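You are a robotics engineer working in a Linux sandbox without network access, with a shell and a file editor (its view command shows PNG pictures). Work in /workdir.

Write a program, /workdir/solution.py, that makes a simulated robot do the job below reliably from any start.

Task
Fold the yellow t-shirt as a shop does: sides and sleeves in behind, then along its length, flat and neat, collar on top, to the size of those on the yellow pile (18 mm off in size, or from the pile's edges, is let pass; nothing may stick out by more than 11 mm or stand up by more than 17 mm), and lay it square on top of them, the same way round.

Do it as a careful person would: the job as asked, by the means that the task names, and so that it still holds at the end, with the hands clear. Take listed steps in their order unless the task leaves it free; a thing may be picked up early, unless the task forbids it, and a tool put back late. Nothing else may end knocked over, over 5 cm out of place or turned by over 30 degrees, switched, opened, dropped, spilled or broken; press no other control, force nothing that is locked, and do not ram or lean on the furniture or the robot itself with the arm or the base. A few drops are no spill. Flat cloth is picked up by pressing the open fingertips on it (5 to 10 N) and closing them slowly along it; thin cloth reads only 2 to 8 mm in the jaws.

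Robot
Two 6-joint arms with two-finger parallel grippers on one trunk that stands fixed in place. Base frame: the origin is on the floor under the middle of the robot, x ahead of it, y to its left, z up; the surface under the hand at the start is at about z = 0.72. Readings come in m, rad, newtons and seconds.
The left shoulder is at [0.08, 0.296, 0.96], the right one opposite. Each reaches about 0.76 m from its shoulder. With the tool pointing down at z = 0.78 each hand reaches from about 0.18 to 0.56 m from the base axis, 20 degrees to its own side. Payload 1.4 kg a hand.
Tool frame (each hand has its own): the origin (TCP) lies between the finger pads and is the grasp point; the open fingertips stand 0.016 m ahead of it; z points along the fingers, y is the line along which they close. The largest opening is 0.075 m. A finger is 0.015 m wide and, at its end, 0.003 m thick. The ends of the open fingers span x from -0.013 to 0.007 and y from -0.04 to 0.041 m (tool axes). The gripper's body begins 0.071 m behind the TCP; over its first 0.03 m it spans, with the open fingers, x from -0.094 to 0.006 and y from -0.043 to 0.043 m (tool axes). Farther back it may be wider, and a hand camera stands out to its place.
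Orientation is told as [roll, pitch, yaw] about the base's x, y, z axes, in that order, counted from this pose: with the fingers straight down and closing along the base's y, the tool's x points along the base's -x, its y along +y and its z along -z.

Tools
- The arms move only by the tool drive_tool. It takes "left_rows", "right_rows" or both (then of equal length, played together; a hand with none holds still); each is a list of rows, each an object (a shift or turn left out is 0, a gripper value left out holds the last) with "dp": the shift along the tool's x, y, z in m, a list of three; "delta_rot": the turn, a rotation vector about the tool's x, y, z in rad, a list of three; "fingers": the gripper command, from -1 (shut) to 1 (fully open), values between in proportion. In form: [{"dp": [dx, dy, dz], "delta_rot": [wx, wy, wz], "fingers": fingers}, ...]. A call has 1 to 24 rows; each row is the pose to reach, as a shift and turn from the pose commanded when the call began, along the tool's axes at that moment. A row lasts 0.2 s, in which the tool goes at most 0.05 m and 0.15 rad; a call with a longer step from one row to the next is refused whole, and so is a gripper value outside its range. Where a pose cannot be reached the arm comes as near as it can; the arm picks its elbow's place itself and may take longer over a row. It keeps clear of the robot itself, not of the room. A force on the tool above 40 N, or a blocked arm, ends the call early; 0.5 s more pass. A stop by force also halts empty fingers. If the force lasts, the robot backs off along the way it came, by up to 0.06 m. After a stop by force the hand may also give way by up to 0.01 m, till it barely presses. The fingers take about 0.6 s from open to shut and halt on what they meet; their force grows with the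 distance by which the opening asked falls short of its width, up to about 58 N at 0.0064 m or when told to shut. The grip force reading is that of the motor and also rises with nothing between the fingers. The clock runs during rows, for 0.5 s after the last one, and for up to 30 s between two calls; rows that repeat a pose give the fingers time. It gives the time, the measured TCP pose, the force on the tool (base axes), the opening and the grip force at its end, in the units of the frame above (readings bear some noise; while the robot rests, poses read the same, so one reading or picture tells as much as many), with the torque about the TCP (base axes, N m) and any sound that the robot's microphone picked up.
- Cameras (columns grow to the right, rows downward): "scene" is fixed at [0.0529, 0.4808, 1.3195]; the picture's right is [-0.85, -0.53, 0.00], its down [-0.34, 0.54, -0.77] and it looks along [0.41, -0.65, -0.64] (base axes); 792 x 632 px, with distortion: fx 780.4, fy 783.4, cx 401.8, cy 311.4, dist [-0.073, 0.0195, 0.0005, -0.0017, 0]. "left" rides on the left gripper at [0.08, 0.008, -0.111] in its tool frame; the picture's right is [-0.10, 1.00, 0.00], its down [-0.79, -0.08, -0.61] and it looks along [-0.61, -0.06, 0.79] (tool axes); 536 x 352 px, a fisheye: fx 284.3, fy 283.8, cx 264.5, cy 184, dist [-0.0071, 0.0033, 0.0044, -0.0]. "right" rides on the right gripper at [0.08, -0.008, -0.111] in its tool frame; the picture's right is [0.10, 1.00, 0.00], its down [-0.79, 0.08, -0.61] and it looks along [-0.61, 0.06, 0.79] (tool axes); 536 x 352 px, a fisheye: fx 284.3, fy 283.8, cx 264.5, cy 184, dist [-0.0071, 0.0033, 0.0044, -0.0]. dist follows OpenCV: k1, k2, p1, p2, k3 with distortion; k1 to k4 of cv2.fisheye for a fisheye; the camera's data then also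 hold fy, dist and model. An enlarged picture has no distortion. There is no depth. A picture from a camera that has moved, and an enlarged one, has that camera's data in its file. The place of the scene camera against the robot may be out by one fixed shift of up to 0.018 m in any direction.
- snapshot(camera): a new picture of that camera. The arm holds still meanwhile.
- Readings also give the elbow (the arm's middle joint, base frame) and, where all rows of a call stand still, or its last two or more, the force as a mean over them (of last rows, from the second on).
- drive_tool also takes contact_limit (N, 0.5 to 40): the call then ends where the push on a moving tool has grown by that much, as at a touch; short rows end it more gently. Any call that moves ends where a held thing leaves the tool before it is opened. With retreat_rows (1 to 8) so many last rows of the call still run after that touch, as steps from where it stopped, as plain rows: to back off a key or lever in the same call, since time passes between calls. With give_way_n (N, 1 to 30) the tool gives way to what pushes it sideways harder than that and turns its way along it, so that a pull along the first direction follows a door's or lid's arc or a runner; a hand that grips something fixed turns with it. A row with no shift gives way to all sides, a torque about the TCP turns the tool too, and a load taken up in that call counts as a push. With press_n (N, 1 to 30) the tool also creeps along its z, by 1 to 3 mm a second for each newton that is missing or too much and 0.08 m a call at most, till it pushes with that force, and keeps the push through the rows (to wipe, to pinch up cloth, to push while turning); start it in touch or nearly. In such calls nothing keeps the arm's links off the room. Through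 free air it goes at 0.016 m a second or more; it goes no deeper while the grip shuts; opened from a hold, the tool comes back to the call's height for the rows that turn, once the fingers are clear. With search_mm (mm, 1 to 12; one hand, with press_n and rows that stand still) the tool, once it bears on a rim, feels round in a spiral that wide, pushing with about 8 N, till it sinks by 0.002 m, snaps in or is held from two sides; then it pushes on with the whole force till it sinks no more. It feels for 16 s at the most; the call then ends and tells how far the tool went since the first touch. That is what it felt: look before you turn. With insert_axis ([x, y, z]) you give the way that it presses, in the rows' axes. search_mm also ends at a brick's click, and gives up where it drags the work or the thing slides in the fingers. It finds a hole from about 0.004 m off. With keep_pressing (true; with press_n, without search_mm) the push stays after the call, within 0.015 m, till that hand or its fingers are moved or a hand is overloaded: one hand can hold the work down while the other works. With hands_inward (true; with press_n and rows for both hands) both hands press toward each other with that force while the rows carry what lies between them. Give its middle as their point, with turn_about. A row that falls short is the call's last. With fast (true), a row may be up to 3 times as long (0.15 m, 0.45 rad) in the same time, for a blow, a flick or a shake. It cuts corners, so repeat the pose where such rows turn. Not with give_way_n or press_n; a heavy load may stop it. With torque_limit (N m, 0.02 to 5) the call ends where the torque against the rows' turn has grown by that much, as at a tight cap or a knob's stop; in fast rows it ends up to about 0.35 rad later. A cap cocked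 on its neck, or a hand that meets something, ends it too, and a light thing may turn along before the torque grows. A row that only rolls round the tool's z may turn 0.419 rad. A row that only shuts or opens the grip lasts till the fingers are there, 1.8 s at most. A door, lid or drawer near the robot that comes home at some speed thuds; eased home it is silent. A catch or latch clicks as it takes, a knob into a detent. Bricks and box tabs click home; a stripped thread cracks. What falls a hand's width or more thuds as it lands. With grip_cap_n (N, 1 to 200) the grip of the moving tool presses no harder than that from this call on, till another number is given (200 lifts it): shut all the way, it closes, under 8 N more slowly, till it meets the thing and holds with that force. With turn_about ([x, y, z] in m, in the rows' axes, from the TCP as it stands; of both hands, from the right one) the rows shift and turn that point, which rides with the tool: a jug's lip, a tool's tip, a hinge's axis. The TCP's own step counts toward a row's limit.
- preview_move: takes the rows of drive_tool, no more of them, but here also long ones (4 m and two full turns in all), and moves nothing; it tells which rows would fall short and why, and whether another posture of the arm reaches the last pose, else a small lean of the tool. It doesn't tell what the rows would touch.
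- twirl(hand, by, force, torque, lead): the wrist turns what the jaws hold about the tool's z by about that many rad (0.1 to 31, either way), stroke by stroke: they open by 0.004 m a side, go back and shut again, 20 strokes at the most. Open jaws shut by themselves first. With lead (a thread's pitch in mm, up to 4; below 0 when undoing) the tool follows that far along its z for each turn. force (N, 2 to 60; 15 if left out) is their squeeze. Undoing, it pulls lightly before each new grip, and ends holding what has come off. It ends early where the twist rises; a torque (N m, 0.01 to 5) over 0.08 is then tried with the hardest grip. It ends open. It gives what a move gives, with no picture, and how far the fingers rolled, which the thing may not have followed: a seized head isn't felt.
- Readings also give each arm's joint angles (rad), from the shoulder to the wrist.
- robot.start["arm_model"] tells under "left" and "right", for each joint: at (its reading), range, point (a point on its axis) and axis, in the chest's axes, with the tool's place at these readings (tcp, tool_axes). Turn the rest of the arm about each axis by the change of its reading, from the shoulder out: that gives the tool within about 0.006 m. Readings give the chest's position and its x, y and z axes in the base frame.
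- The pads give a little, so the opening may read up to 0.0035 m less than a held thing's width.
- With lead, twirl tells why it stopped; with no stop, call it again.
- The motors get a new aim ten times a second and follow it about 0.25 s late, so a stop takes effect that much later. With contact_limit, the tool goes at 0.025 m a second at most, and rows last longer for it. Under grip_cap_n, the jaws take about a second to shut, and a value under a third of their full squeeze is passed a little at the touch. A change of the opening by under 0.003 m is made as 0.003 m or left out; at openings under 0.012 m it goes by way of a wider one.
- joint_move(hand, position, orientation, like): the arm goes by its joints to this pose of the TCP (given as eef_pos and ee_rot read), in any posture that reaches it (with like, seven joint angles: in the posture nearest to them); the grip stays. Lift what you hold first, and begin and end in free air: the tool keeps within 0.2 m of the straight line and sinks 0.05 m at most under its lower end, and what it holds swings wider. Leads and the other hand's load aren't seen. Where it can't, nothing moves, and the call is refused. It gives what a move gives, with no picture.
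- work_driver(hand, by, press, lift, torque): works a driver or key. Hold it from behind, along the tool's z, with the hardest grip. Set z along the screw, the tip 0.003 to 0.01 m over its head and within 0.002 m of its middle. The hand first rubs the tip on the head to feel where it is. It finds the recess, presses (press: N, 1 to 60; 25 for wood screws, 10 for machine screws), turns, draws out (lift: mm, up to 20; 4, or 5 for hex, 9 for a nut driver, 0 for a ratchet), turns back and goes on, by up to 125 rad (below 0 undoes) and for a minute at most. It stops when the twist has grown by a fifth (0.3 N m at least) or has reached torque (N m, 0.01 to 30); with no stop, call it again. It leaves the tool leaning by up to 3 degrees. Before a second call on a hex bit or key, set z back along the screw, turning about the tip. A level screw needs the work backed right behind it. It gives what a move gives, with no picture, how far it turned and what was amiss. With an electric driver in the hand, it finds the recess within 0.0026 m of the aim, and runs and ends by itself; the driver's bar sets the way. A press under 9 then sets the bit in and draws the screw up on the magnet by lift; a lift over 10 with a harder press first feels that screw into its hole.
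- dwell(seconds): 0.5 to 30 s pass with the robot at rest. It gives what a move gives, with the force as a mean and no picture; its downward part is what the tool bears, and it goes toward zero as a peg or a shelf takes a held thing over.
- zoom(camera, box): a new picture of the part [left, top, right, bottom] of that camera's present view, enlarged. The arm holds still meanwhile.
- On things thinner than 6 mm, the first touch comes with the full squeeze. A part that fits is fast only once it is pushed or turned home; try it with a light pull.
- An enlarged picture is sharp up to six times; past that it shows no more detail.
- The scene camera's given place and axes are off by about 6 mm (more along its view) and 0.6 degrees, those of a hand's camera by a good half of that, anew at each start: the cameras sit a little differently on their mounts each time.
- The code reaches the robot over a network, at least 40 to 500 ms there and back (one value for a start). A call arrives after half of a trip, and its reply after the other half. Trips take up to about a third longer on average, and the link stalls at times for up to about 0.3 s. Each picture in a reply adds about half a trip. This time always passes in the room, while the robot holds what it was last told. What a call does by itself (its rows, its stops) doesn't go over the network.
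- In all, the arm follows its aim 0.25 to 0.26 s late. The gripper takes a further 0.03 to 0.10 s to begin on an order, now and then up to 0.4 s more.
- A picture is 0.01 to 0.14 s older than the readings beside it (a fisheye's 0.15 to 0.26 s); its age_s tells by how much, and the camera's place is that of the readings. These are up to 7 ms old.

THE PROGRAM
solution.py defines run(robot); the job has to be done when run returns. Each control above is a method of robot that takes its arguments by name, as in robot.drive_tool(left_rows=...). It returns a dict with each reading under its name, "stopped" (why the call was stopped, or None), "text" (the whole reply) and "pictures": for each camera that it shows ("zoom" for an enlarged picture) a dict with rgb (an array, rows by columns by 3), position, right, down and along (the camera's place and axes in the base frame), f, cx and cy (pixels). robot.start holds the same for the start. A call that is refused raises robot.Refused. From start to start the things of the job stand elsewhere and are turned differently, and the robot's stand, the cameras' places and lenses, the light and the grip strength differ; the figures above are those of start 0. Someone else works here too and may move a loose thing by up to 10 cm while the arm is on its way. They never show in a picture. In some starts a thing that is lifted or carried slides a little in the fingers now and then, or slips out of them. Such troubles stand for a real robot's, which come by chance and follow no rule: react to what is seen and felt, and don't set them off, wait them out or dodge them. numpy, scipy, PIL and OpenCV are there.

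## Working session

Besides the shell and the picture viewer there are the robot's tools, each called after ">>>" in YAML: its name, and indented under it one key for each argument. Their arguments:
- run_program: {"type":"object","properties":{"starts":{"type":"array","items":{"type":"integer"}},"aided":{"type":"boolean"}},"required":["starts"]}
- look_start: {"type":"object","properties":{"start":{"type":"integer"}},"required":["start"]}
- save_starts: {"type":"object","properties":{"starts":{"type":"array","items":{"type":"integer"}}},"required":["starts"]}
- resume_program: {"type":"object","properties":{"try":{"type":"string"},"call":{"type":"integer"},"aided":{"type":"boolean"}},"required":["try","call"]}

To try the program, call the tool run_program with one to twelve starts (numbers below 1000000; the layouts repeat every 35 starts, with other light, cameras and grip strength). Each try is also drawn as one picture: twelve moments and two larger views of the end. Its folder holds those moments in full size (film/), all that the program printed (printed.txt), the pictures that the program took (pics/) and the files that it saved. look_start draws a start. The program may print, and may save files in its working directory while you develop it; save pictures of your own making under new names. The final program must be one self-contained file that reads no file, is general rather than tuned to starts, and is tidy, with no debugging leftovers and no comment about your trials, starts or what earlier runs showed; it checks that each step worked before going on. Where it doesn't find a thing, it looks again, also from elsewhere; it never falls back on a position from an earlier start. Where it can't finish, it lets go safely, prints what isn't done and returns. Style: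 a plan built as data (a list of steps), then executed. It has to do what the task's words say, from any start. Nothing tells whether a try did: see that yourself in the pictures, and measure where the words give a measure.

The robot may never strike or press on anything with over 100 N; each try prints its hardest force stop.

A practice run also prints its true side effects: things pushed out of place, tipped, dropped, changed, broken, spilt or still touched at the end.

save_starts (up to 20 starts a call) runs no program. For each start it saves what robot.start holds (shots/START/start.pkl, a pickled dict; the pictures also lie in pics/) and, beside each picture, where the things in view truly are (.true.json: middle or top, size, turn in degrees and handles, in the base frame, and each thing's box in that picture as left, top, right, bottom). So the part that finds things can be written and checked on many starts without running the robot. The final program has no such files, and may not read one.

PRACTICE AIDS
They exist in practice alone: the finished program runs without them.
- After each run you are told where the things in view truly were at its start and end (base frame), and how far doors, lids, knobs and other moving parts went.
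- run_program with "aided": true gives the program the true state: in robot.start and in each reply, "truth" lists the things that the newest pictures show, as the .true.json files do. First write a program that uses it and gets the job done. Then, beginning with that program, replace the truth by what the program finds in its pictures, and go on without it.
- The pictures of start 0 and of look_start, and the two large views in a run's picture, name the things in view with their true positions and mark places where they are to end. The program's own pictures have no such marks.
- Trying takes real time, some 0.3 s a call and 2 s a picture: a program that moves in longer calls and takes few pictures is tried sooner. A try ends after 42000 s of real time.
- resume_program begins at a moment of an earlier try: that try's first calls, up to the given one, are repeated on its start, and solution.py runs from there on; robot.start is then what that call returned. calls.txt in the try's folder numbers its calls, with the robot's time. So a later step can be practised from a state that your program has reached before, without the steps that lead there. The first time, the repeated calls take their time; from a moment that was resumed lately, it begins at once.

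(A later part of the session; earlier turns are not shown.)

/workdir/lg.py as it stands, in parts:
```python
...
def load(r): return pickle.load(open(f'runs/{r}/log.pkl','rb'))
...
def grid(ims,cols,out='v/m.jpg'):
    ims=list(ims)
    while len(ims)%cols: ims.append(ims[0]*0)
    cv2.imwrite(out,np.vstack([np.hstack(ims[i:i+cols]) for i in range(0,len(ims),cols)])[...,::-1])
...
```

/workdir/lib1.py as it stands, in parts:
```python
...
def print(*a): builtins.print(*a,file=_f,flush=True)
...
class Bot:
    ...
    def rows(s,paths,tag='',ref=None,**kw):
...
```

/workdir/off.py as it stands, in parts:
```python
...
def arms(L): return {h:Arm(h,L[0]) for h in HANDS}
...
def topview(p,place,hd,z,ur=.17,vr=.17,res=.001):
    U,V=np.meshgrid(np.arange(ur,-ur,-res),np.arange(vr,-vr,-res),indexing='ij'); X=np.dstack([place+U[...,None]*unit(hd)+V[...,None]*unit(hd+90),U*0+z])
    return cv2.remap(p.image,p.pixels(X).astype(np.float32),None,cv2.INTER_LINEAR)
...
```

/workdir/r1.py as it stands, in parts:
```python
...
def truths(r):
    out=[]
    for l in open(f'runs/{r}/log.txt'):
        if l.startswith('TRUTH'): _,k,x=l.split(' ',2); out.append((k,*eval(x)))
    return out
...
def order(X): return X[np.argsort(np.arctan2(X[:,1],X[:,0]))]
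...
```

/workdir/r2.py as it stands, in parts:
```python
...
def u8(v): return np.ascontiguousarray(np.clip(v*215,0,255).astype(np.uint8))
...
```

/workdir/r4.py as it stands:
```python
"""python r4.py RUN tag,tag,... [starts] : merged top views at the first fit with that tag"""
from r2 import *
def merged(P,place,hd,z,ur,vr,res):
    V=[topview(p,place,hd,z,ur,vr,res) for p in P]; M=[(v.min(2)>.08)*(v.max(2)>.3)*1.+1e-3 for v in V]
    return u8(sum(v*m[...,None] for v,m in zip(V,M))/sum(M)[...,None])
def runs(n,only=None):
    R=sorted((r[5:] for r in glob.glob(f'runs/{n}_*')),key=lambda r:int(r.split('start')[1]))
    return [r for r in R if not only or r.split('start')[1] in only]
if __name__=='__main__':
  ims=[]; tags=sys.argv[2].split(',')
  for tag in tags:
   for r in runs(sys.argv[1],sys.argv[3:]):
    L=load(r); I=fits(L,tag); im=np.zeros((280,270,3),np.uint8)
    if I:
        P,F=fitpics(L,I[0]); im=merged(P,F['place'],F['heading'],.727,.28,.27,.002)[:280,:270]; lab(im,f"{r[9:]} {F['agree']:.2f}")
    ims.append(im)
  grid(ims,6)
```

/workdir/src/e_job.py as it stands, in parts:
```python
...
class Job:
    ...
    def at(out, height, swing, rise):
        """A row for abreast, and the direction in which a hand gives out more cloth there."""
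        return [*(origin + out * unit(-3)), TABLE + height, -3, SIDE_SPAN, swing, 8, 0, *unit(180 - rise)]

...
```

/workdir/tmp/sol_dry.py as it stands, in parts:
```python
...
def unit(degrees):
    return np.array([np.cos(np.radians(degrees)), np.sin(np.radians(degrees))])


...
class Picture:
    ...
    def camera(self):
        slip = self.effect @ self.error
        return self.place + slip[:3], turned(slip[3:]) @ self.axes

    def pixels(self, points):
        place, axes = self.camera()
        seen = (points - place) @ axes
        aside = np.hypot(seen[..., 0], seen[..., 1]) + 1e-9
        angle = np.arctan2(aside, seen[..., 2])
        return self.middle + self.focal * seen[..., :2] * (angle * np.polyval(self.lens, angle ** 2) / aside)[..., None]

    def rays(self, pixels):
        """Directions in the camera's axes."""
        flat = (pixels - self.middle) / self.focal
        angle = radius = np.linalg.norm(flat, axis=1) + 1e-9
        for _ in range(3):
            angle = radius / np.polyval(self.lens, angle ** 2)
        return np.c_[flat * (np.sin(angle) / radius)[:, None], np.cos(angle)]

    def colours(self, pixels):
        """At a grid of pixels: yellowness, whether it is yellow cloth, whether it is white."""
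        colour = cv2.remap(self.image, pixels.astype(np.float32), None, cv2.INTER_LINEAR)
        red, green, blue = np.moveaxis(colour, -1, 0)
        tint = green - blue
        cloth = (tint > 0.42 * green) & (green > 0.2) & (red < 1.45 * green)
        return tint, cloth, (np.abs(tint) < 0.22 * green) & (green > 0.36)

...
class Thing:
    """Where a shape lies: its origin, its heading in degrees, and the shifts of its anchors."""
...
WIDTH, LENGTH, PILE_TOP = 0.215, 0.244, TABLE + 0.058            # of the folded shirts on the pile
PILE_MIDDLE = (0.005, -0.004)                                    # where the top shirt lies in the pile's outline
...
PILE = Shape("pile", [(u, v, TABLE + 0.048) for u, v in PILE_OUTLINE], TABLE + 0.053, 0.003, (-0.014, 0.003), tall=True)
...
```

View /workdir/v/m.jpg

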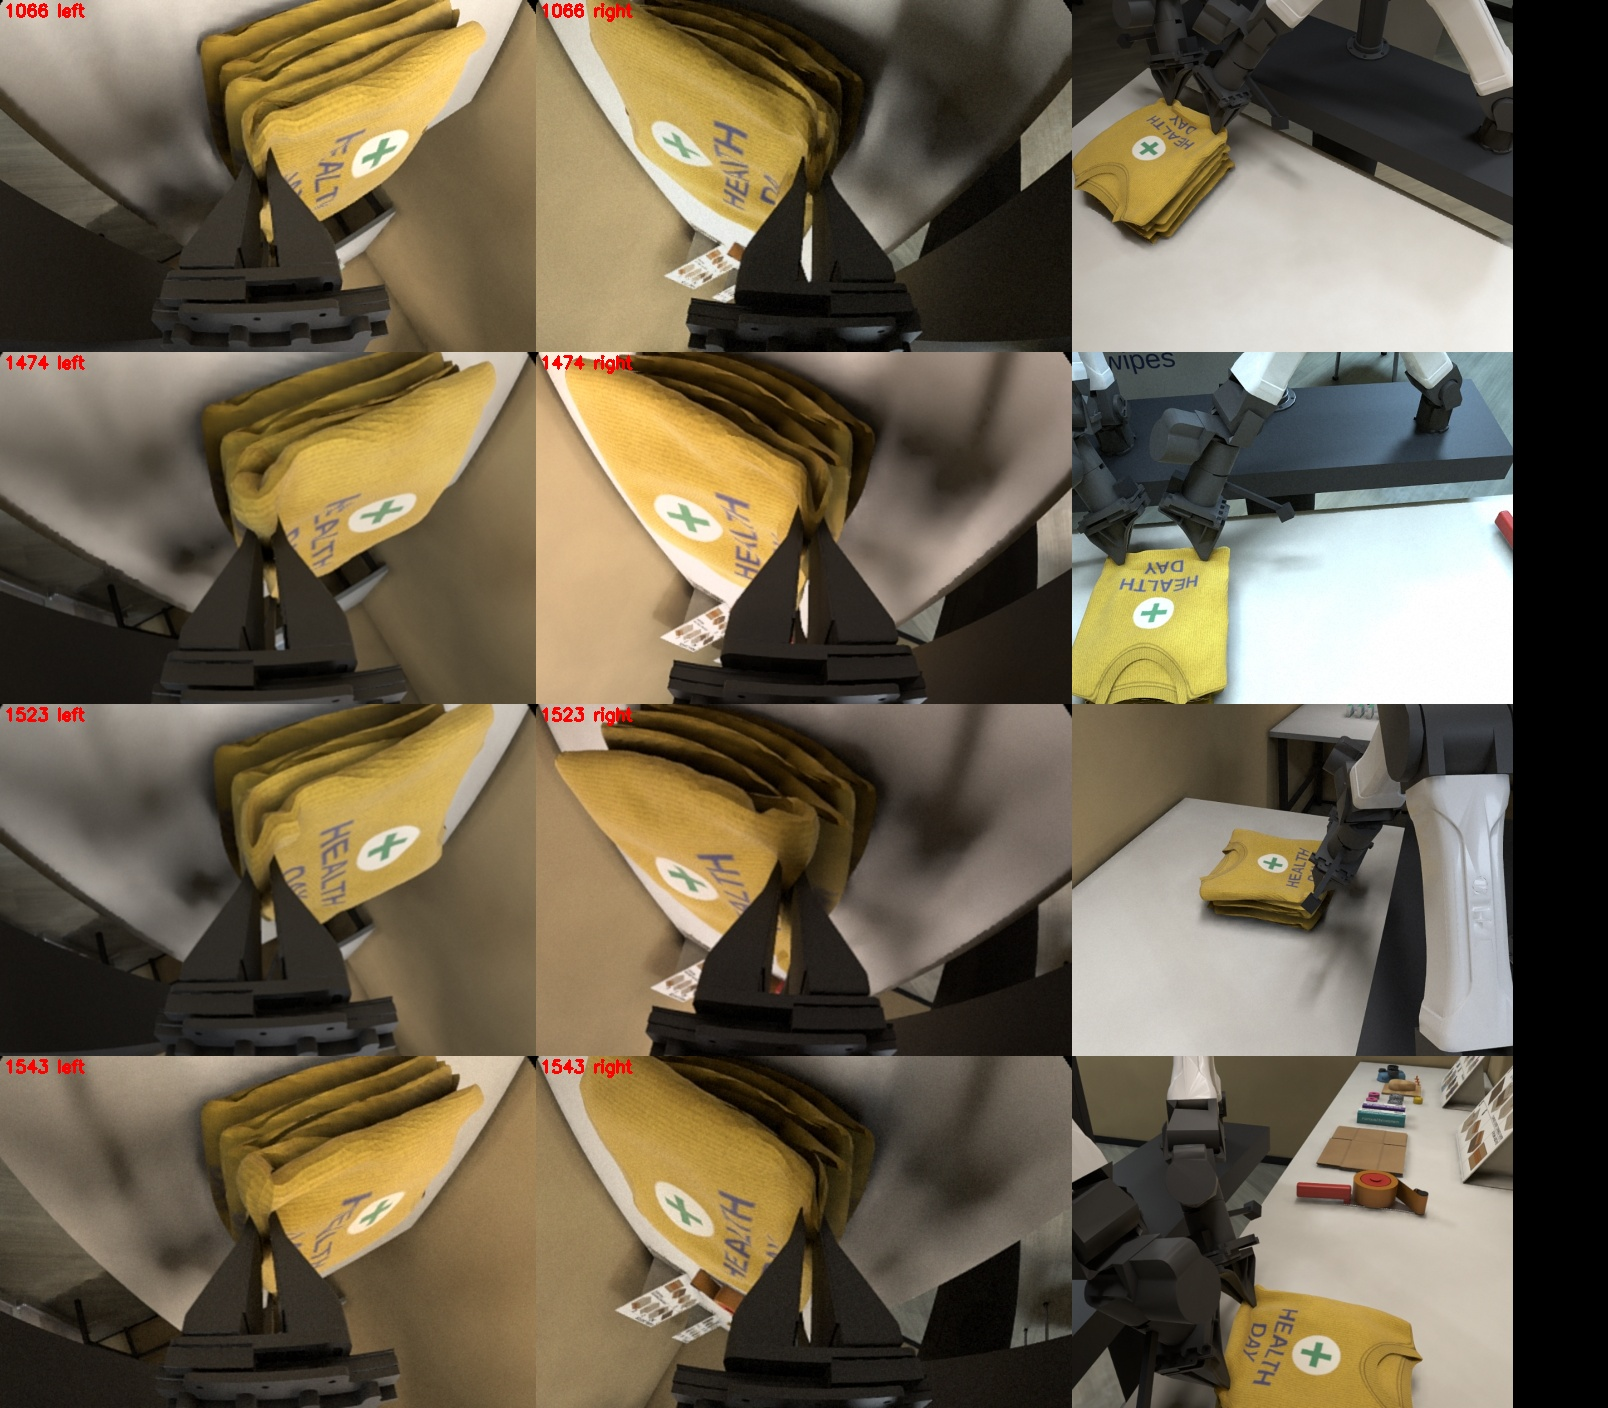

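```bash
cd /workdir; cat > r45.py <<'E'
"""skew seen while holding"""
from r4 import *
def sample(r,which=0):
    L=load(r); A=arms(L)
    F=[F for d in L if d['tag'].startswith('snap fold_onto_pile') for F in d.get('fits',[])]; Fp=[x for x in F if x['shape']=='PILE'][-1]
    P=[]
    for d in L:
        if d.get('after')=='fold_onto_pile/follow' and 'scene' not in d['pictures']:
            p=pic(A,d); p.error=dict(Fp['errors'])[p.arm.hand].copy(); p.d=d; P.append(p)
    k,t,pl=next(x for x in truths(r) if x[0]=='fold_onto_pile'); o,h=np.array(pl[-1][0][:2]),pl[-1][1]
    C=order(loc(t['corners'],o,h))*1e3; nk=loc([t['neck']],o,h)[0]*1e3
    k,t2,pl=next(x for x in truths(r) if x[0]=='leave_shirt'); C2=order(loc(t2['corners'],o,h))*1e3
    return P[:2],Thing(PILE,Fp['place'],Fp['heading']),dict(L=C[2],R=C[1],neck=nk,L2=C2[2],R2=C2[1],o=o,h=h)
def badge(p,pile):
    H,W=p.image.shape[:2]; r,g,b=np.moveaxis(p.image,-1,0); cloth=((g-b>.42*g)&(r>.8*g)).astype(np.uint8)
    n,lb,st,ce=cv2.connectedComponentsWithStats(1-cloth); e=p.pixels(np.r_[pile.at(-.005,0),PILE_TOP+.028])
    c=[i for i in range(1,n) if 500<st[i,4]<5000 and (b[lb==i]>.6).mean()>.4]
    if not c: return None
    i=min(c,key=lambda i:np.linalg.norm(ce[i]-e)); return ce[i],st[i,4],lb==i
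if __name__=='__main__':
  ims=[];rows=[]
  for r in runs('040'):
    P,pile,T=sample(r); o=pile.at(*PILE_MIDDLE); h=pile.heading
    B=[badge(p,pile) for p in P]; X=[np.nan]*4
    if all(b is not None for b in B):
        M=np.zeros((3,3));y=np.zeros(3);cr=[]
        for p,b in zip(P,B):
            c,ax=p.camera(); d=ax@p.rays(b[0][None])[0]; Q=np.eye(3)-np.outer(d,d); M+=Q; y+=Q@c; cr.append((c,d))
        x=np.linalg.solve(M,y); X=list(loc([x],o,h)[0]*1e3-[0,0,800])
        s=np.linalg.solve(np.c_[cr[0][1][:2],-cr[1][1][:2]],(cr[1][0]-cr[0][0])[:2]); X.append(loc([cr[0][0]+s[0]*cr[0][1]],o,h)[0,1]*1e3)
    rows.append([(T['L'][1]+T['R'][1])/2,T['neck'][1],*X]); print(r[9:],np.round(rows[-1],1),np.round(T['L']),np.round(T['R']),np.round(loc([[*o,0]],T['o'],T['h'])[0,:2]*1e3),round(h-T['h'],1))
    im=[u8(topview(p,o,h,PILE_TOP+.012,.22,.2,.001))[:220] for p in P]
    for m in im:
        cv2.rectangle(m,(200-107,220-122),(200+107,400),(0,0,255),1)
        for k in 'LR': cv2.circle(m,(int(200-T[k][1]),int(220-T[k][0])),3,(255,0,0),-1)
    ims+=[lab(im[0],r[9:]),im[1]]
  R=np.array(rows); R=R[~np.isnan(R).any(1)]; print(np.round(np.corrcoef(R.T)[:2]*100)); print(R.std(0))
  grid(ims,4)
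E
python r45.py
```

```text
1049 [12.2 13.5  nan  nan  nan  nan] [ 97. 115. 786.] [113. -90. 797.] [17. -1.] -0.3
1066 [-26.4 -19.6   nan   nan   nan   nan] [119.  86. 789.] [  95. -139.  771.] [ 2. 10.] 3.3
1107 [-11.2 -10.2   nan   nan   nan   nan] [113. 109. 787.] [ 101. -132.  782.] [10.  1.] -0.3
1290 [-5.   4.3  nan  nan  nan  nan] [106. 115. 785.] [ 103. -125.  785.] [10. -1.] -0.6
1440 [ 6.7 15.2  nan  nan  nan  nan] [104. 122. 781.] [ 111. -108.  800.] [-1.  5.] -1.1
1463 [-12.8 -10.5   nan   nan   nan   nan] [119.  97. 787.] [ 104. -122.  792.] [7. 5.] 0.3
1474 [-0.2  1.   nan  nan  nan  nan] [102. 117. 783.] [ 106. -118.  795.] [5. 1.] -1.3
1502 [ 4.  12.4  nan  nan  nan  nan] [110. 115. 791.] [ 118. -107.  802.] [8. 3.] 0.4
1519 [-12.8 -12.5   nan   nan   nan   nan] [109. 100. 798.] [  98. -125.  800.] [ 8. -0.] -0.6
1523 [20.  17.1  nan  nan  nan  nan] [102. 128. 780.] [126. -88. 811.] [ 4. -2.] -2.8
1543 [-25.3 -21.9   nan   nan   nan   nan] [122.  85. 787.] [  91. -135.  765.] [ 6. -7.] -2.1
1566 [ 4.1 -0.5  nan  nan  nan  nan] [104. 122. 777.] [ 115. -114.  803.] [-9. -2.] 0.0
[[nan nan nan nan nan nan]
 [nan nan nan nan nan nan]]
[nan nan nan nan nan nan]
numpy/lib/_function_base_impl.py:571: RuntimeWarning: Mean of empty slice.
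  avg = a.mean(axis, **keepdims_kw)
numpy/_core/_methods.py:136: RuntimeWarning: invalid value encountered in divide
  ret = um.true_divide(
numpy/lib/_function_base_impl.py:3057: RuntimeWarning: Degrees of freedom <= 0 for slice
  c = cov(x, y, rowvar, dtype=dtype)
numpy/lib/_function_base_impl.py:2914: RuntimeWarning: divide by zero encountered in divide
  c *= np.true_divide(1, fact)
numpy/lib/_function_base_impl.py:2914: RuntimeWarning: invalid value encountered in multiply
  c *= np.true_divide(1, fact)
numpy/_core/_methods.py:222: RuntimeWarning: Degrees of freedom <= 0 for slice
  ret = _var(a, axis=axis, dtype=dtype, out=out, ddof=ddof,
numpy/_core/_methods.py:180: RuntimeWarning: invalid value encountered in divide
  arrmean = um.true_divide(arrmean, div, out=arrmean,
numpy/_core/_methods.py:211: RuntimeWarning: invalid value encountered in divide
  ret = um.true_divide(
```

View /workdir/v/m.jpg

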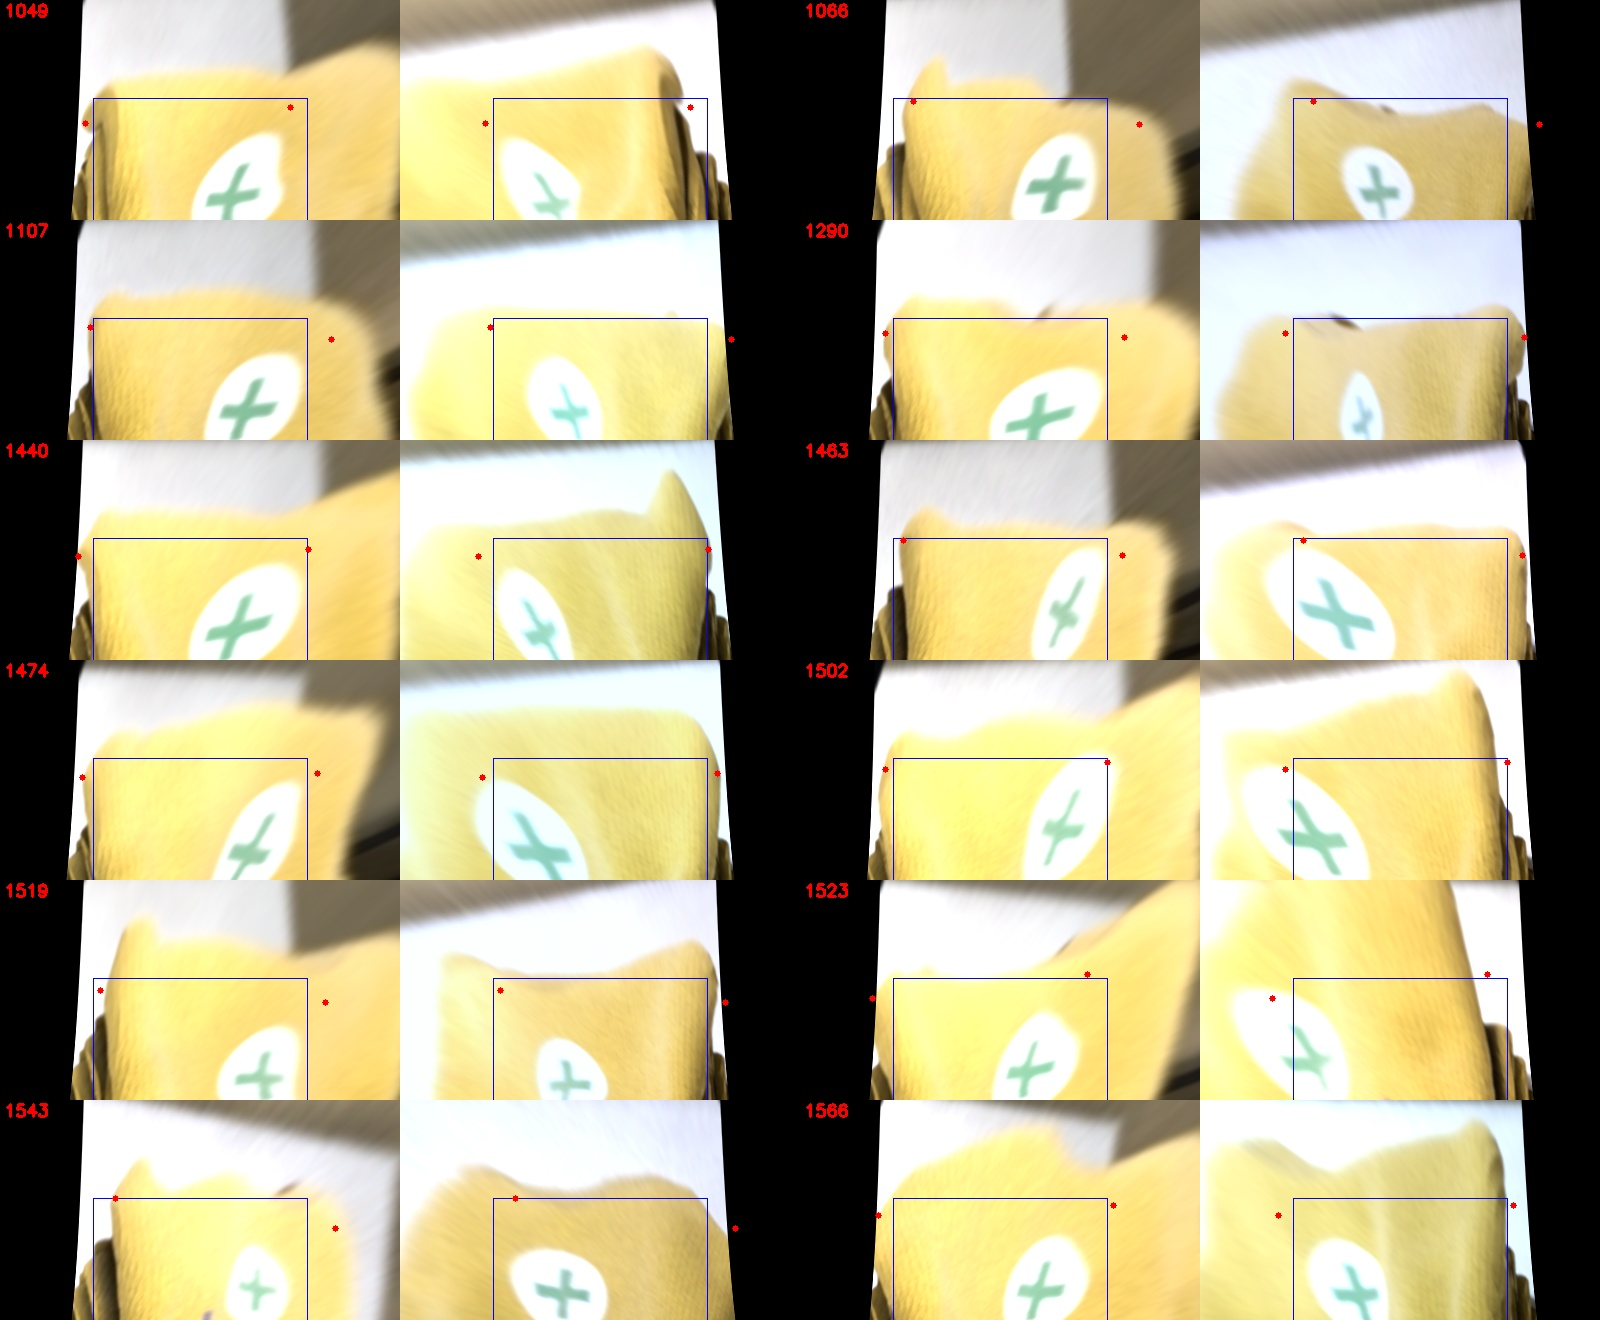

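```bash
cd /workdir; cat > r46.py <<'E'
from r45 import *
S=[(r,*sample(r)) for r in runs(sys.argv[1])]
def reach(p,pile,side,us,z,agg):
    u,v=np.meshgrid(us,np.arange(.05,.15,.002),indexing='ij')
    pts=np.dstack([pile.at(*PILE_MIDDLE)+u[...,None]*unit(pile.heading)+side*v[...,None]*unit(pile.heading+90),np.full(u.shape,PILE_TOP+z)])
    _,cloth,white=p.colours(p.pixels(pts)); return agg(.05+.002*cloth.sum(1))*side*1e3
for us,z,agg in [(np.arange(.085,.111,.005),.012,np.median),(np.arange(.085,.111,.005),.012,np.max),(np.arange(.095,.121,.005),.012,np.max),(np.arange(.085,.111,.005),.02,np.median),(np.arange(.075,.101,.005),.02,np.median),(np.arange(.095,.121,.005),.012,np.median)]:
    R=np.array([[reach(P[0],pile,1,us,z,agg),reach(P[1],pile,-1,us,z,agg),T['L'][1],T['R'][1],T['neck'][1]] for r,P,pile,T in S])
    e=(R[:,0]+R[:,1])/2; t=(R[:,2]+R[:,3])/2; b=np.polyfit(e,t,1)
    print(us[0],z,agg.__name__,'bias L %.1f(%.1f) R %.1f(%.1f) mid %.1f(%.1f)'%((R[:,0]-R[:,2]).mean(),(R[:,0]-R[:,2]).std(),(R[:,1]-R[:,3]).mean(),(R[:,1]-R[:,3]).std(),(e-t).mean(),(e-t).std()),'fit',np.round(b,2),'res %.1f'%(t-np.polyval(b,e)).std())
    if agg is np.median and z==.012 and us[0]<.09: print(np.c_[[int(s[0][9:]) for s in S],R,e,t])
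E
python r46.py 040
```

```text
0.085 0.012 median bias L -24.6(18.1) R 49.9(27.0) mid 12.7(19.9) fit [-1.   4.5] res 11.1
[[1049.    95.   -77.   114.6  -90.2   13.5    9.    12.2]
 [1066.    81.   -50.    86.3 -139.2  -19.6   15.5  -26.4]
 [1107.   104.   -50.   109.3 -131.7  -10.2   27.   -11.2]
 [1290.    79.   -50.   114.7 -124.8    4.3   14.5   -5. ]
 [1440.    86.   -86.   121.7 -108.2   15.2    0.     6.7]
 [1463.    83.   -52.    96.7 -122.4  -10.5   15.5  -12.8]
 [1474.    86.   -71.   117.4 -117.9    1.     7.5   -0.2]
 [1502.   102.   -84.   115.  -107.    12.4    9.     4. ]
 [1519.    84.   -78.   100.  -125.5  -12.5    3.   -12.8]
 [1523.    69.   -77.   127.8  -87.8   17.1   -4.    20. ]
 [1543.    80.   -59.    84.8 -135.3  -21.9   10.5  -25.3]
 [1566.    66.   -71.   121.8 -113.6   -0.5   -2.5    4.1]]
0.085 0.012 max bias L -17.3(15.1) R 43.0(27.5) mid 12.8(18.3) fit [-0.6  1.4] res 12.8
0.095 0.012 max bias L -21.8(18.3) R 47.8(27.2) mid 13.0(19.9) fit [-0.8  3.5] res 11.7
0.085 0.02 median bias L -47.7(18.0) R 55.8(26.0) mid 4.1(18.9) fit [-1.2 -3.7] res 10.6
0.075 0.02 median bias L -33.2(19.1) R 53.6(26.7) mid 10.2(20.2) fit [-0.9  1.9] res 11.1
0.095 0.012 median bias L -31.4(19.8) R 52.8(26.3) mid 10.7(20.1) fit [-1.1  3.5] res 10.4
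```

```bash
cd /workdir; cat > r46.py <<'E'
from r45 import *
S=[(r,*sample(r)) for r in runs(sys.argv[1])]
def grid_pts(pile,side,us,z):
    u,v=np.meshgrid(us,np.arange(.06,.15,.002),indexing='ij')
    return np.dstack([pile.at(*PILE_MIDDLE)+u[...,None]*unit(pile.heading)+side*v[...,None]*unit(pile.heading+90),np.full(u.shape,PILE_TOP+z)])
for r,P,pile,T in S[:12]:
    for p,side in zip(P,(1,-1)):
        c=cv2.remap(p.image,p.pixels(grid_pts(pile,side,[.1],.012)).astype(np.float32),None,1)[0][::2]
        print(r[9:],side,*[f'{(g-b)/max(g,1e-3)*100:3.0f}' for _,g,b in c[:19]],'| g',*[f'{g:.1f}' for _,g,b in c[:19:4]])
E
python r46.py 040
```

```text
1049 1  42  42  44  47  46  46  51  49  46  42  42  44  44  45  39   2   0   0   0 | g 1.1 1.1 0.8 0.8 0.0
1049 -1  44  52  47  41  60  75  28  -2  -5  -4  -4  -4  -4  -4  -4  -4   0   0   0 | g 1.0 0.2 1.3 1.3 0.0
1066 1  40  42  43  44  46  46  46  47  46  36   3  -1  -1  -1  -1  -1   0   0   0 | g 1.1 1.1 0.9 1.2 0.0
1066 -1  28  28  28  28  27  28  28  28  27  28  25  25  20  14   7  -2  -7   0   0 | g 0.9 0.9 0.9 0.9 1.1
1107 1  41  42  43  43  43  44  44  45  46  46  46  46  44  16  -2  -2  -2   0   0 | g 1.1 1.0 1.0 0.8 1.2
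1107 -1  36  35  36  35  35  34  34  33  33  33  33  34  34  36  36  37  38   0   0 | g 1.1 1.1 1.1 1.1 1.1
1290 1  37  37  37  38  39  41  42  43  44  44  44  45  43  42  24  -2  -2   0   0 | g 1.1 1.1 1.1 0.9 1.3
1290 -1  30  29  28  28  27  28  30  32  33  34  35  36  37  39  38  36  17   0   0 | g 1.0 1.0 0.9 0.7 0.6
1440 1  40  40  39  39  40  41  41  43  44  44  44  45  47  47  43  35   0   0   0 | g 1.2 1.2 1.1 0.9 0.0
1440 -1  39  40  42  42  44  43  45  46  47  49  48  45  33  -1  -8  -8   0   0   0 | g 1.0 0.9 0.8 0.6 0.0
1463 1  42  42  44  44  43  44  43  46  45  44  18  -0  -1  -1  -0  -0  -1   0   0 | g 1.1 1.1 0.8 1.2 0.4
1463 -1  33  33  33  33  35  36  37  38  38  39  40  40  41  40  41  40  32 -12   0 | g 1.1 1.1 1.0 1.0 0.7
1474 1  42  42  42  42  42  41  42  42  43  44  45  45  45  44  30  -1  -1   0   0 | g 1.2 1.2 1.1 1.0 1.3
1474 -1  40  40  40  39  39  40  39  41  42  42  42  43  44  44  42   6 -12   0   0 | g 1.1 1.1 1.1 0.9 1.3
1502 1  44  45  43  43  43  42  42  41  43  44  47  45  42  40  41  19  -1  -1   0 | g 1.2 1.2 1.2 1.2 1.3
1502 -1  40  42  43  44  45  46  47  48  46  37  -3  -4  -4  -4  -4  -4  -4   0   0 | g 1.1 1.0 0.7 1.3 1.3
1519 1  42  44  46  46  47  48  47  47  44  16  -1  -1  -1  -1  -1  -1   0   0   0 | g 1.2 1.1 0.8 1.3 0.0
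1519 -1  30  31  34  36  38  40  41  43  45  45  45  45  45  43  12  -9   0   0   0 | g 1.1 1.0 0.9 0.7 0.0
1523 1  40  39  39  40  39  38  36  36  37  39  40  41  42  43  43  43  43   0   0 | g 1.2 1.2 1.2 1.1 0.9
1523 -1  49  50  51  49  37  -1  -3  -2  -2  -2  -2  -2  -3  -2  -2  -2  -2   0   0 | g 0.9 0.7 1.3 1.3 1.3
1543 1  44  44  45  44  45  45  44  22  -2  -4  -3  -3  -3  -4  -3  -3   0   0   0 | g 1.1 1.0 1.3 1.3 0.0
1543 -1  38  38  40  40  40  41  41  40  41  40  36  36  35  25  -4  -8  -9   0   0 | g 0.9 0.9 0.8 0.9 1.1
1566 1  41  39  39  38  38  38  39  40  40  42  41  42  41  42  42  42  35   0   0 | g 1.2 1.2 1.2 1.1 0.8
1566 -1  32  32  33  35  38  41  42  44  44  45  44  30  -8  -9  -9  -9  -9  -9   0 | g 1.0 1.0 0.8 1.2 1.2
```

```bash
cd /workdir; cat > r46.py <<'E'
from r45 import *
S=[(r,*sample(r)) for r in runs(sys.argv[1])]
def reach(p,pile,side,us,z,agg):
    u,v=np.meshgrid(us,np.arange(.05,.15,.002),indexing='ij')
    pts=np.dstack([pile.at(*PILE_MIDDLE)+u[...,None]*unit(pile.heading)+side*v[...,None]*unit(pile.heading+90),np.full(u.shape,PILE_TOP+z)])
    tint,cloth,white=p.colours(p.pixels(pts)); return agg(.05+.002*((tint>0)&~white).sum(1))*side*1e3
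for us,z,agg in [(np.arange(.085,.111,.005),.012,np.median),(np.arange(.085,.111,.005),.012,np.max),(np.arange(.095,.121,.005),.012,np.max),(np.arange(.085,.111,.005),.02,np.median),(np.arange(.075,.101,.005),.02,np.median),(np.arange(.095,.121,.005),.012,np.median),(np.arange(.095,.121,.005),.004,np.median),(np.arange(.085,.111,.005),.004,np.median)]:
    R=np.array([[reach(P[0],pile,1,us,z,agg),reach(P[1],pile,-1,us,z,agg),T['L'][1],T['R'][1],T['neck'][1]] for r,P,pile,T in S])
    e=(R[:,0]+R[:,1])/2; t=(R[:,2]+R[:,3])/2; b=np.polyfit(e,t,1)
    print(us[0],z,agg.__name__,'bias L %.1f(%.1f) R %.1f(%.1f) mid %.1f(%.1f)'%((R[:,0]-R[:,2]).mean(),(R[:,0]-R[:,2]).std(),(R[:,1]-R[:,3]).mean(),(R[:,1]-R[:,3]).std(),(e-t).mean(),(e-t).std()),'fit',np.round(b,2),'res %.1f'%(t-np.polyval(b,e)).std())
    if agg is np.median and z==.012 and us[0]<.09: print(np.c_[[int(s[0][9:]) for s in S],R,e,t])
E
python r46.py 040
```

```text
0.085 0.012 median bias L 2.7(3.7) R 6.8(8.2) mid 4.8(5.3) fit [ 1.1 -4.9] res 5.2
[[1049.   117.   -87.   114.6  -90.2   13.5   15.    12.2]
 [1066.    98.  -115.    86.3 -139.2  -19.6   -8.5  -26.4]
 [1107.   112.  -126.   109.3 -131.7  -10.2   -7.   -11.2]
 [1290.   117.  -124.   114.7 -124.8    4.3   -3.5   -5. ]
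 [1440.   123.  -110.   121.7 -108.2   15.2    6.5    6.7]
 [1463.   100.  -126.    96.7 -122.4  -10.5  -13.   -12.8]
 [1474.   118.  -120.   117.4 -117.9    1.    -1.    -0.2]
 [1502.   121.   -98.   115.  -107.    12.4   11.5    4. ]
 [1519.    96.  -116.   100.  -125.5  -12.5  -10.   -12.8]
 [1523.   126.   -79.   127.8  -87.8   17.1   23.5   20. ]
 [1543.    89.  -115.    84.8 -135.3  -21.9  -13.   -25.3]
 [1566.   126.  -106.   121.8 -113.6   -0.5   10.     4.1]]
0.085 0.012 max bias L 3.5(3.6) R 3.6(4.9) mid 3.6(3.3) fit [ 1.1 -3.5] res 3.1
0.095 0.012 max bias L 3.3(3.9) R 5.6(7.2) mid 4.5(4.7) fit [ 1.1 -4.5] res 4.5
0.085 0.02 median bias L 4.8(7.0) R 14.4(27.4) mid 9.6(16.1) fit [ 0.2 -5. ] res 13.6
0.075 0.02 median bias L 9.0(4.5) R 5.4(21.5) mid 7.2(12.5) fit [ 0.6 -6. ] res 11.8
0.095 0.012 median bias L 2.0(4.0) R 11.6(16.8) mid 6.8(10.0) fit [ 0.8 -6.3] res 9.8
0.095 0.004 median bias L -5.5(4.4) R 12.4(5.4) mid 3.4(4.0) fit [ 1.  -3.4] res 4.0
0.085 0.004 median bias L -4.6(5.3) R 11.1(4.6) mid 3.2(4.3) fit [ 1.1 -3.2] res 4.3
```

```bash
cd /workdir; cat r13.py; cat > r47.py <<'E'
"""pushes: heights, forces, shear"""
from r4 import *
for n in sys.argv[1:]:
  for r in runs(n):
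    L=load(r); T=truths(r); out=[]
    for i,d in enumerate(L):
        if d['tag'].endswith('push_pile/follow') and 'args' in d and 'move' in L[i-1]['tag']:
            a=L[i-1]; raw=lambda d:(d['right_eef_pos'][2]-.016*np.cos(np.radians(15))-.72)*1e3
            out.append('%2.0f>%2.0f(raw %2.0f>%2.0f) dyaw %3.0f Fz %3.0f%s'%(a['right_tip'][2]*1e3-720,d['right_tip'][2]*1e3-720,raw(a),raw(d),d['right_aim'][3]-a['right_aim'][3],d['right_force'][2],' STOP' if d['stopped'] else ''))
    K={k:pl for k,t,pl in T if len(pl)==3}
    sh=[loc([K[k][1][0]],np.array(K[k][0][0][:2]),K[k][0][1])[0,1]*1e3 for k in('leave_shirt','return_pile') if k in K]
    P=[d for d in L if d['tag']=='turn_shirt/turn/slide/press']; Q=[d for d in L if d['tag']=='fetch_pile/slide/press']
    print(r[:3],r[9:].rjust(4),'shear %4.0f'%(sh[-1]-sh[0]),'tbl %.1f pile %.1f |'%(P[0]['right_tip'][2]*1e3-720,Q[0]['right_tip'][2]*1e3-778),' | '.join(out))
E
python r47.py 036 038 040 | cut -c1-190; python r37.py 038 040 | tail -44 | head -8 | cut -c1-150
```

```text
"""pushes against truth"""
from r4 import *
for r in runs(sys.argv[1],sys.argv[2:]):
    L=load(r); print(r[9:],'home',end=' '); pl=None; seen=False
    for i,d in enumerate(L):
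        p=sorted([t for t in d.get('truth') or [] if t['name'].startswith('folded')],key=lambda t:t['centre'][2])
        if len(p)==3 and 'pictures' in d and d['pictures']:
            pl=p
            if not seen: print(p[0]['centre'][:2],p[0]['yaw']+90); seen=True
        if 'fits' in d and ('return' in d['tag'] or 'shirt_is_on' in d['tag']) :
            F=d['fits'][-1]; o,h=np.array(pl[0]['centre'][:2]),pl[0]['yaw']+90
            print('    fit',F['shape'],(loc([[*F['place'],0]],o,h)[0][:2]*1e3).round(),round(F['heading']-h,1),'true',o*1e3,h,'stack',[(loc([t['centre']],o,h)[0][:2]*1e3).round().tolist() for t in pl[1:]])
        if 'push_pile' in d['tag'] and 'right_tip' in d and d['right_tip'][2]<.76:
            o,h=np.array(pl[0]['centre'][:2]),pl[0]['yaw']+90
            nxt=sorted([t for t in L[i+1].get('truth') or [] if t['name'].startswith('folded')],key=lambda t:t['centre'][2]) if L[i+1]['tag'].startswith('snap') else []
            if len(nxt)==3: o,h=np.array(nxt[0]['centre'][:2]),nxt[0]['yaw']+90
            print('    ',i,d['tag'][-12:],'tip in pile',(loc([d['right_tip']],o,h)[0]*1e3-[0,0,720]).round(),'aim yaw',round(d['right_aim'][3]-90-h),'F',d['right_force'],'h',h)
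mean       -2.5  -2.7  -1.0  -5.1 221.1  18.4 202.2  -2.4   3.6   2.0   0.3   1.5  -0.3   5.2   6.4   5.9  -2.4 393.0  22.0  44.2 -51.6  -1.7   4.0  -
sd         12.4  12.1   5.4   8.5  10.9   3.5   9.9   4.9   6.8   4.8   5.2   3.7   1.5   3.9   0.5   0.6   4.1  22.1   2.6   9.3   5.9   2.8   2.9   
neck       1.00  0.78 -0.14 -0.11  0.13 -0.12  0.19 -0.12  0.42  0.53  0.26 -0.18 -0.27  0.08  0.27 -0.25 -0.32 -0.12 -0.26 -0.30 -0.07 -0.33  0.10  0
sh         0.78  1.00 -0.36  0.15 -0.24  0.21  0.10  0.02  0.44  0.58  0.20  0.08 -0.40 -0.15  0.16  0.02 -0.05  0.14 -0.28 -0.40  0.07 -0.46  0.02 -0
near      -0.14 -0.36  1.00 -0.15  0.39 -0.28  0.33  0.05 -0.25 -0.13 -0.45 -0.07 -0.34 -0.15 -0.16 -0.04  0.08  0.08  0.07  0.07  0.21  0.14 -0.08 -0
hem       -0.11  0.15 -0.15  1.00 -0.25  0.16 -0.38  0.40 -0.21 -0.18 -0.33 -0.08  0.05 -0.18 -0.16 -0.24  0.01  0.01 -0.10  0.23  0.03 -0.02 -0.20  0
W          0.13 -0.24  0.39 -0.25  1.00 -0.60  0.34 -0.18 -0.05 -0.10  0.11 -0.37  0.13  0.24  0.09 -0.28 -0.17 -0.20 -0.19 -0.10  0.02  0.32  0.29  0
top       -0.12  0.21 -0.28  0.16 -0.60  1.00  0.08 -0.27  0.32  0.29  0.07  0.05 -0.20 -0.02 -0.10  0.06  0.24  0.17  0.36 -0.21  0.18 -0.26  0.02 -0Traceback (most recent call last):
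  File "/workdir/r47.py", line 13, in <module>
    print(r[:3],r[9:].rjust(4),'shear %4.0f'%(sh[-1]-sh[0]),'tbl %.1f pile %.1f |'%(P[0]['right_tip'][2]*1e3-720,Q[0]['right_tip'][2]*1e3-778),' | '.join(out))
                                              ~~^^^^
IndexError: list index out of range
```

```bash
cd /workdir; sed -i "s/    P=\[d for d in L if d\['tag'\]=='turn_shirt/    if not sh or not out: continue\n&/" r47.py; python r47.py 036 038 040 | cut -c1-190
```

```text
036 1066 shear    0 tbl 1.8 pile -1.3 | 13>11(raw 14>11) dyaw  14 Fz  -2 | 15>10(raw 14> 9) dyaw   6 Fz  -3 | 13>15(raw 13>15) dyaw   3 Fz  -1 | 14>12(raw 14>12) dyaw   2 Fz  -2
036 1090 shear    0 tbl 1.4 pile -0.5 | 14>10(raw 13>10) dyaw -10 Fz  -1 | 14>10(raw 13>12) dyaw  26 Fz   1
036 1107 shear    0 tbl 1.2 pile -1.3 | 15>10(raw 20>16) dyaw -18 Fz  -1 | 13>10(raw 21>14) dyaw  24 Fz   0
036 1153 shear    0 tbl 1.6 pile -1.5 | 15>10(raw 17>12) dyaw   6 Fz  -2
036 1155 shear    0 tbl 3.6 pile -1.8 | 13>12(raw 15>14) dyaw  -8 Fz   4 | 14>11(raw 14>12) dyaw   4 Fz   1
036 1218 shear    0 tbl 1.5 pile -1.4 | 14>10(raw 13>10) dyaw  -9 Fz  -1 | 11>15(raw 13>17) dyaw   6 Fz   6
036 1228 shear    0 tbl 4.9 pile -2.8 | 14>15(raw 14>16) dyaw   9 Fz   8 | 14>18(raw 14>19) dyaw   0 Fz  12
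036 1290 shear    0 tbl 1.3 pile -1.8 | 13>12(raw 12>11) dyaw   0 Fz  -2 | 14>11(raw 13>10) dyaw -15 Fz  -1
036 1302 shear    0 tbl 3.1 pile -3.1 | 13>14(raw 17>18) dyaw   0 Fz   2
036 1338 shear    0 tbl 2.9 pile -1.8 | 12>13(raw 12>13) dyaw  -3 Fz   1 | 13>14(raw 14>16) dyaw   6 Fz   3
036 1391 shear    0 tbl 3.9 pile -1.6 | 12>16(raw 13>18) dyaw   9 Fz   8 | 13>14(raw 15>18) dyaw  -9 Fz   5
038 1049 shear   -5 tbl 3.5 pile -1.4 | 11>12(raw 16>18) dyaw -26 Fz   5 |  9>12(raw 18>19) dyaw  15 Fz  10
038 1066 shear   -2 tbl 1.7 pile -1.1 | 11> 9(raw 10> 8) dyaw -11 Fz   0 | 12> 4(raw 12> 4) dyaw  15 Fz  17 STOP | 15>11(raw 19>15) dyaw  18 Fz   0
038 1107 shear   -3 tbl 1.0 pile -1.2 | 11> 8(raw 13>10) dyaw -32 Fz   1 | 10> 8(raw 12> 9) dyaw  19 Fz   0
038 1290 shear    0 tbl 1.4 pile -1.8 | 11> 7(raw 13> 9) dyaw   5 Fz  -1 |  9> 9(raw 11>10) dyaw -14 Fz   2
038 1440 shear    2 tbl 1.8 pile -0.7 | 10> 9(raw 11>10) dyaw -36 Fz  -1 |  9> 9(raw  9>11) dyaw  37 Fz  -1
038 1463 shear   -3 tbl 1.5 pile -1.5 | 12> 8(raw 16>12) dyaw -31 Fz   1 | 13> 6(raw 17>10) dyaw  21 Fz  -2
038 1474 shear   -2 tbl 2.6 pile -1.8 | 11>13(raw 15>17) dyaw -37 Fz   4 |  8>14(raw 11>18) dyaw  32 Fz  10
038 1502 shear   -3 tbl 3.1 pile -2.2 | 10>13(raw 13>16) dyaw -36 Fz   5 | 10>12(raw 13>15) dyaw  22 Fz   6
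038 1519 shear    1 tbl 2.6 pile -1.9 | 10> 8(raw  6> 5) dyaw -21 Fz  -0 | 11>-0(raw  7>-1) dyaw  14 Fz  25 | 13>11(raw 11>10) dyaw   6 Fz  -1 | 13>12(raw 11>10) dyaw   3 Fz  -0
038 1523 shear    0 tbl 8.3 pile -1.1 | 10>10(raw 14>13) dyaw -36 Fz   1 | 10>12(raw 11>14) dyaw  22 Fz   9
038 1543 shear    3 tbl 4.6 pile -2.7 |  9>11(raw  9>11) dyaw  -8 Fz  -1 | 10>10(raw 10>11) dyaw   6 Fz   4 | 10>14(raw 11>16) dyaw   0 Fz   3 |  9>13(raw 10>15) dyaw  -4 Fz   2
038 1566 shear   -0 tbl 4.5 pile -0.9 |  9>14(raw 10>16) dyaw   0 Fz   6
040 1049 shear   -5 tbl 3.4 pile -2.1 | 13>14(raw 18>19) dyaw -26 Fz   2 | 12>14(raw 19>20) dyaw  -2 Fz   5 | 15>13(raw 22>19) dyaw  18 Fz  10
040 1066 shear   -1 tbl 2.1 pile -1.2 | 13>12(raw 14>13) dyaw -11 Fz   0 | 16> 9(raw 15>10) dyaw  18 Fz  -1
040 1107 shear   -4 tbl 1.4 pile -1.8 | 14>15(raw 17>18) dyaw -32 Fz   5 | 14>13(raw 17>16) dyaw  18 Fz   5
040 1290 shear    1 tbl 1.4 pile -2.1 | 14>10(raw 17>12) dyaw   5 Fz  -1 | 12>15(raw 14>16) dyaw -13 Fz   6
040 1440 shear    0 tbl 1.5 pile -1.0 | 12>13(raw 16>16) dyaw -31 Fz   3 | 14>11(raw 14>13) dyaw  32 Fz   1
040 1463 shear   -4 tbl 1.5 pile -1.3 | 16>16(raw 22>21) dyaw -30 Fz   8 | 17> 9(raw 21>11) dyaw  27 Fz  -1
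040 1474 shear   -3 tbl 2.7 pile -2.0 | 14>15(raw 17>17) dyaw -37 Fz   3 | 11>13(raw 13>16) dyaw  26 Fz   0
040 1502 shear   -7 tbl 2.9 pile -2.4 | 15>14(raw 19>18) dyaw -32 Fz   4 | 14>13(raw 17>15) dyaw  22 Fz   1
040 1519 shear   -1 tbl 2.4 pile -2.7 | 15> 8(raw 14> 7) dyaw -19 Fz  -2 | 14>10(raw 13> 9) dyaw   0 Fz  -1 | 13>13(raw 12>13) dyaw  10 Fz  -2
040 1523 shear  -72 tbl 8.0 pile -1.8 | 14>15(raw 17>17) dyaw -36 Fz   4 | 16>15(raw 18>17) dyaw  27 Fz  24
040 1543 shear  -13 tbl 4.7 pile -3.4 | 12>16(raw 13>18) dyaw  -8 Fz   2 | 14>16(raw 16>19) dyaw  15 Fz  11 | 13>17(raw 14>20) dyaw -14 Fz   6
040 1566 shear   -8 tbl 4.2 pile -1.2 | 12>15(raw 15>19) dyaw   8 Fz   7 | 14>15(raw 18>19) dyaw  -8 Fz   7
```

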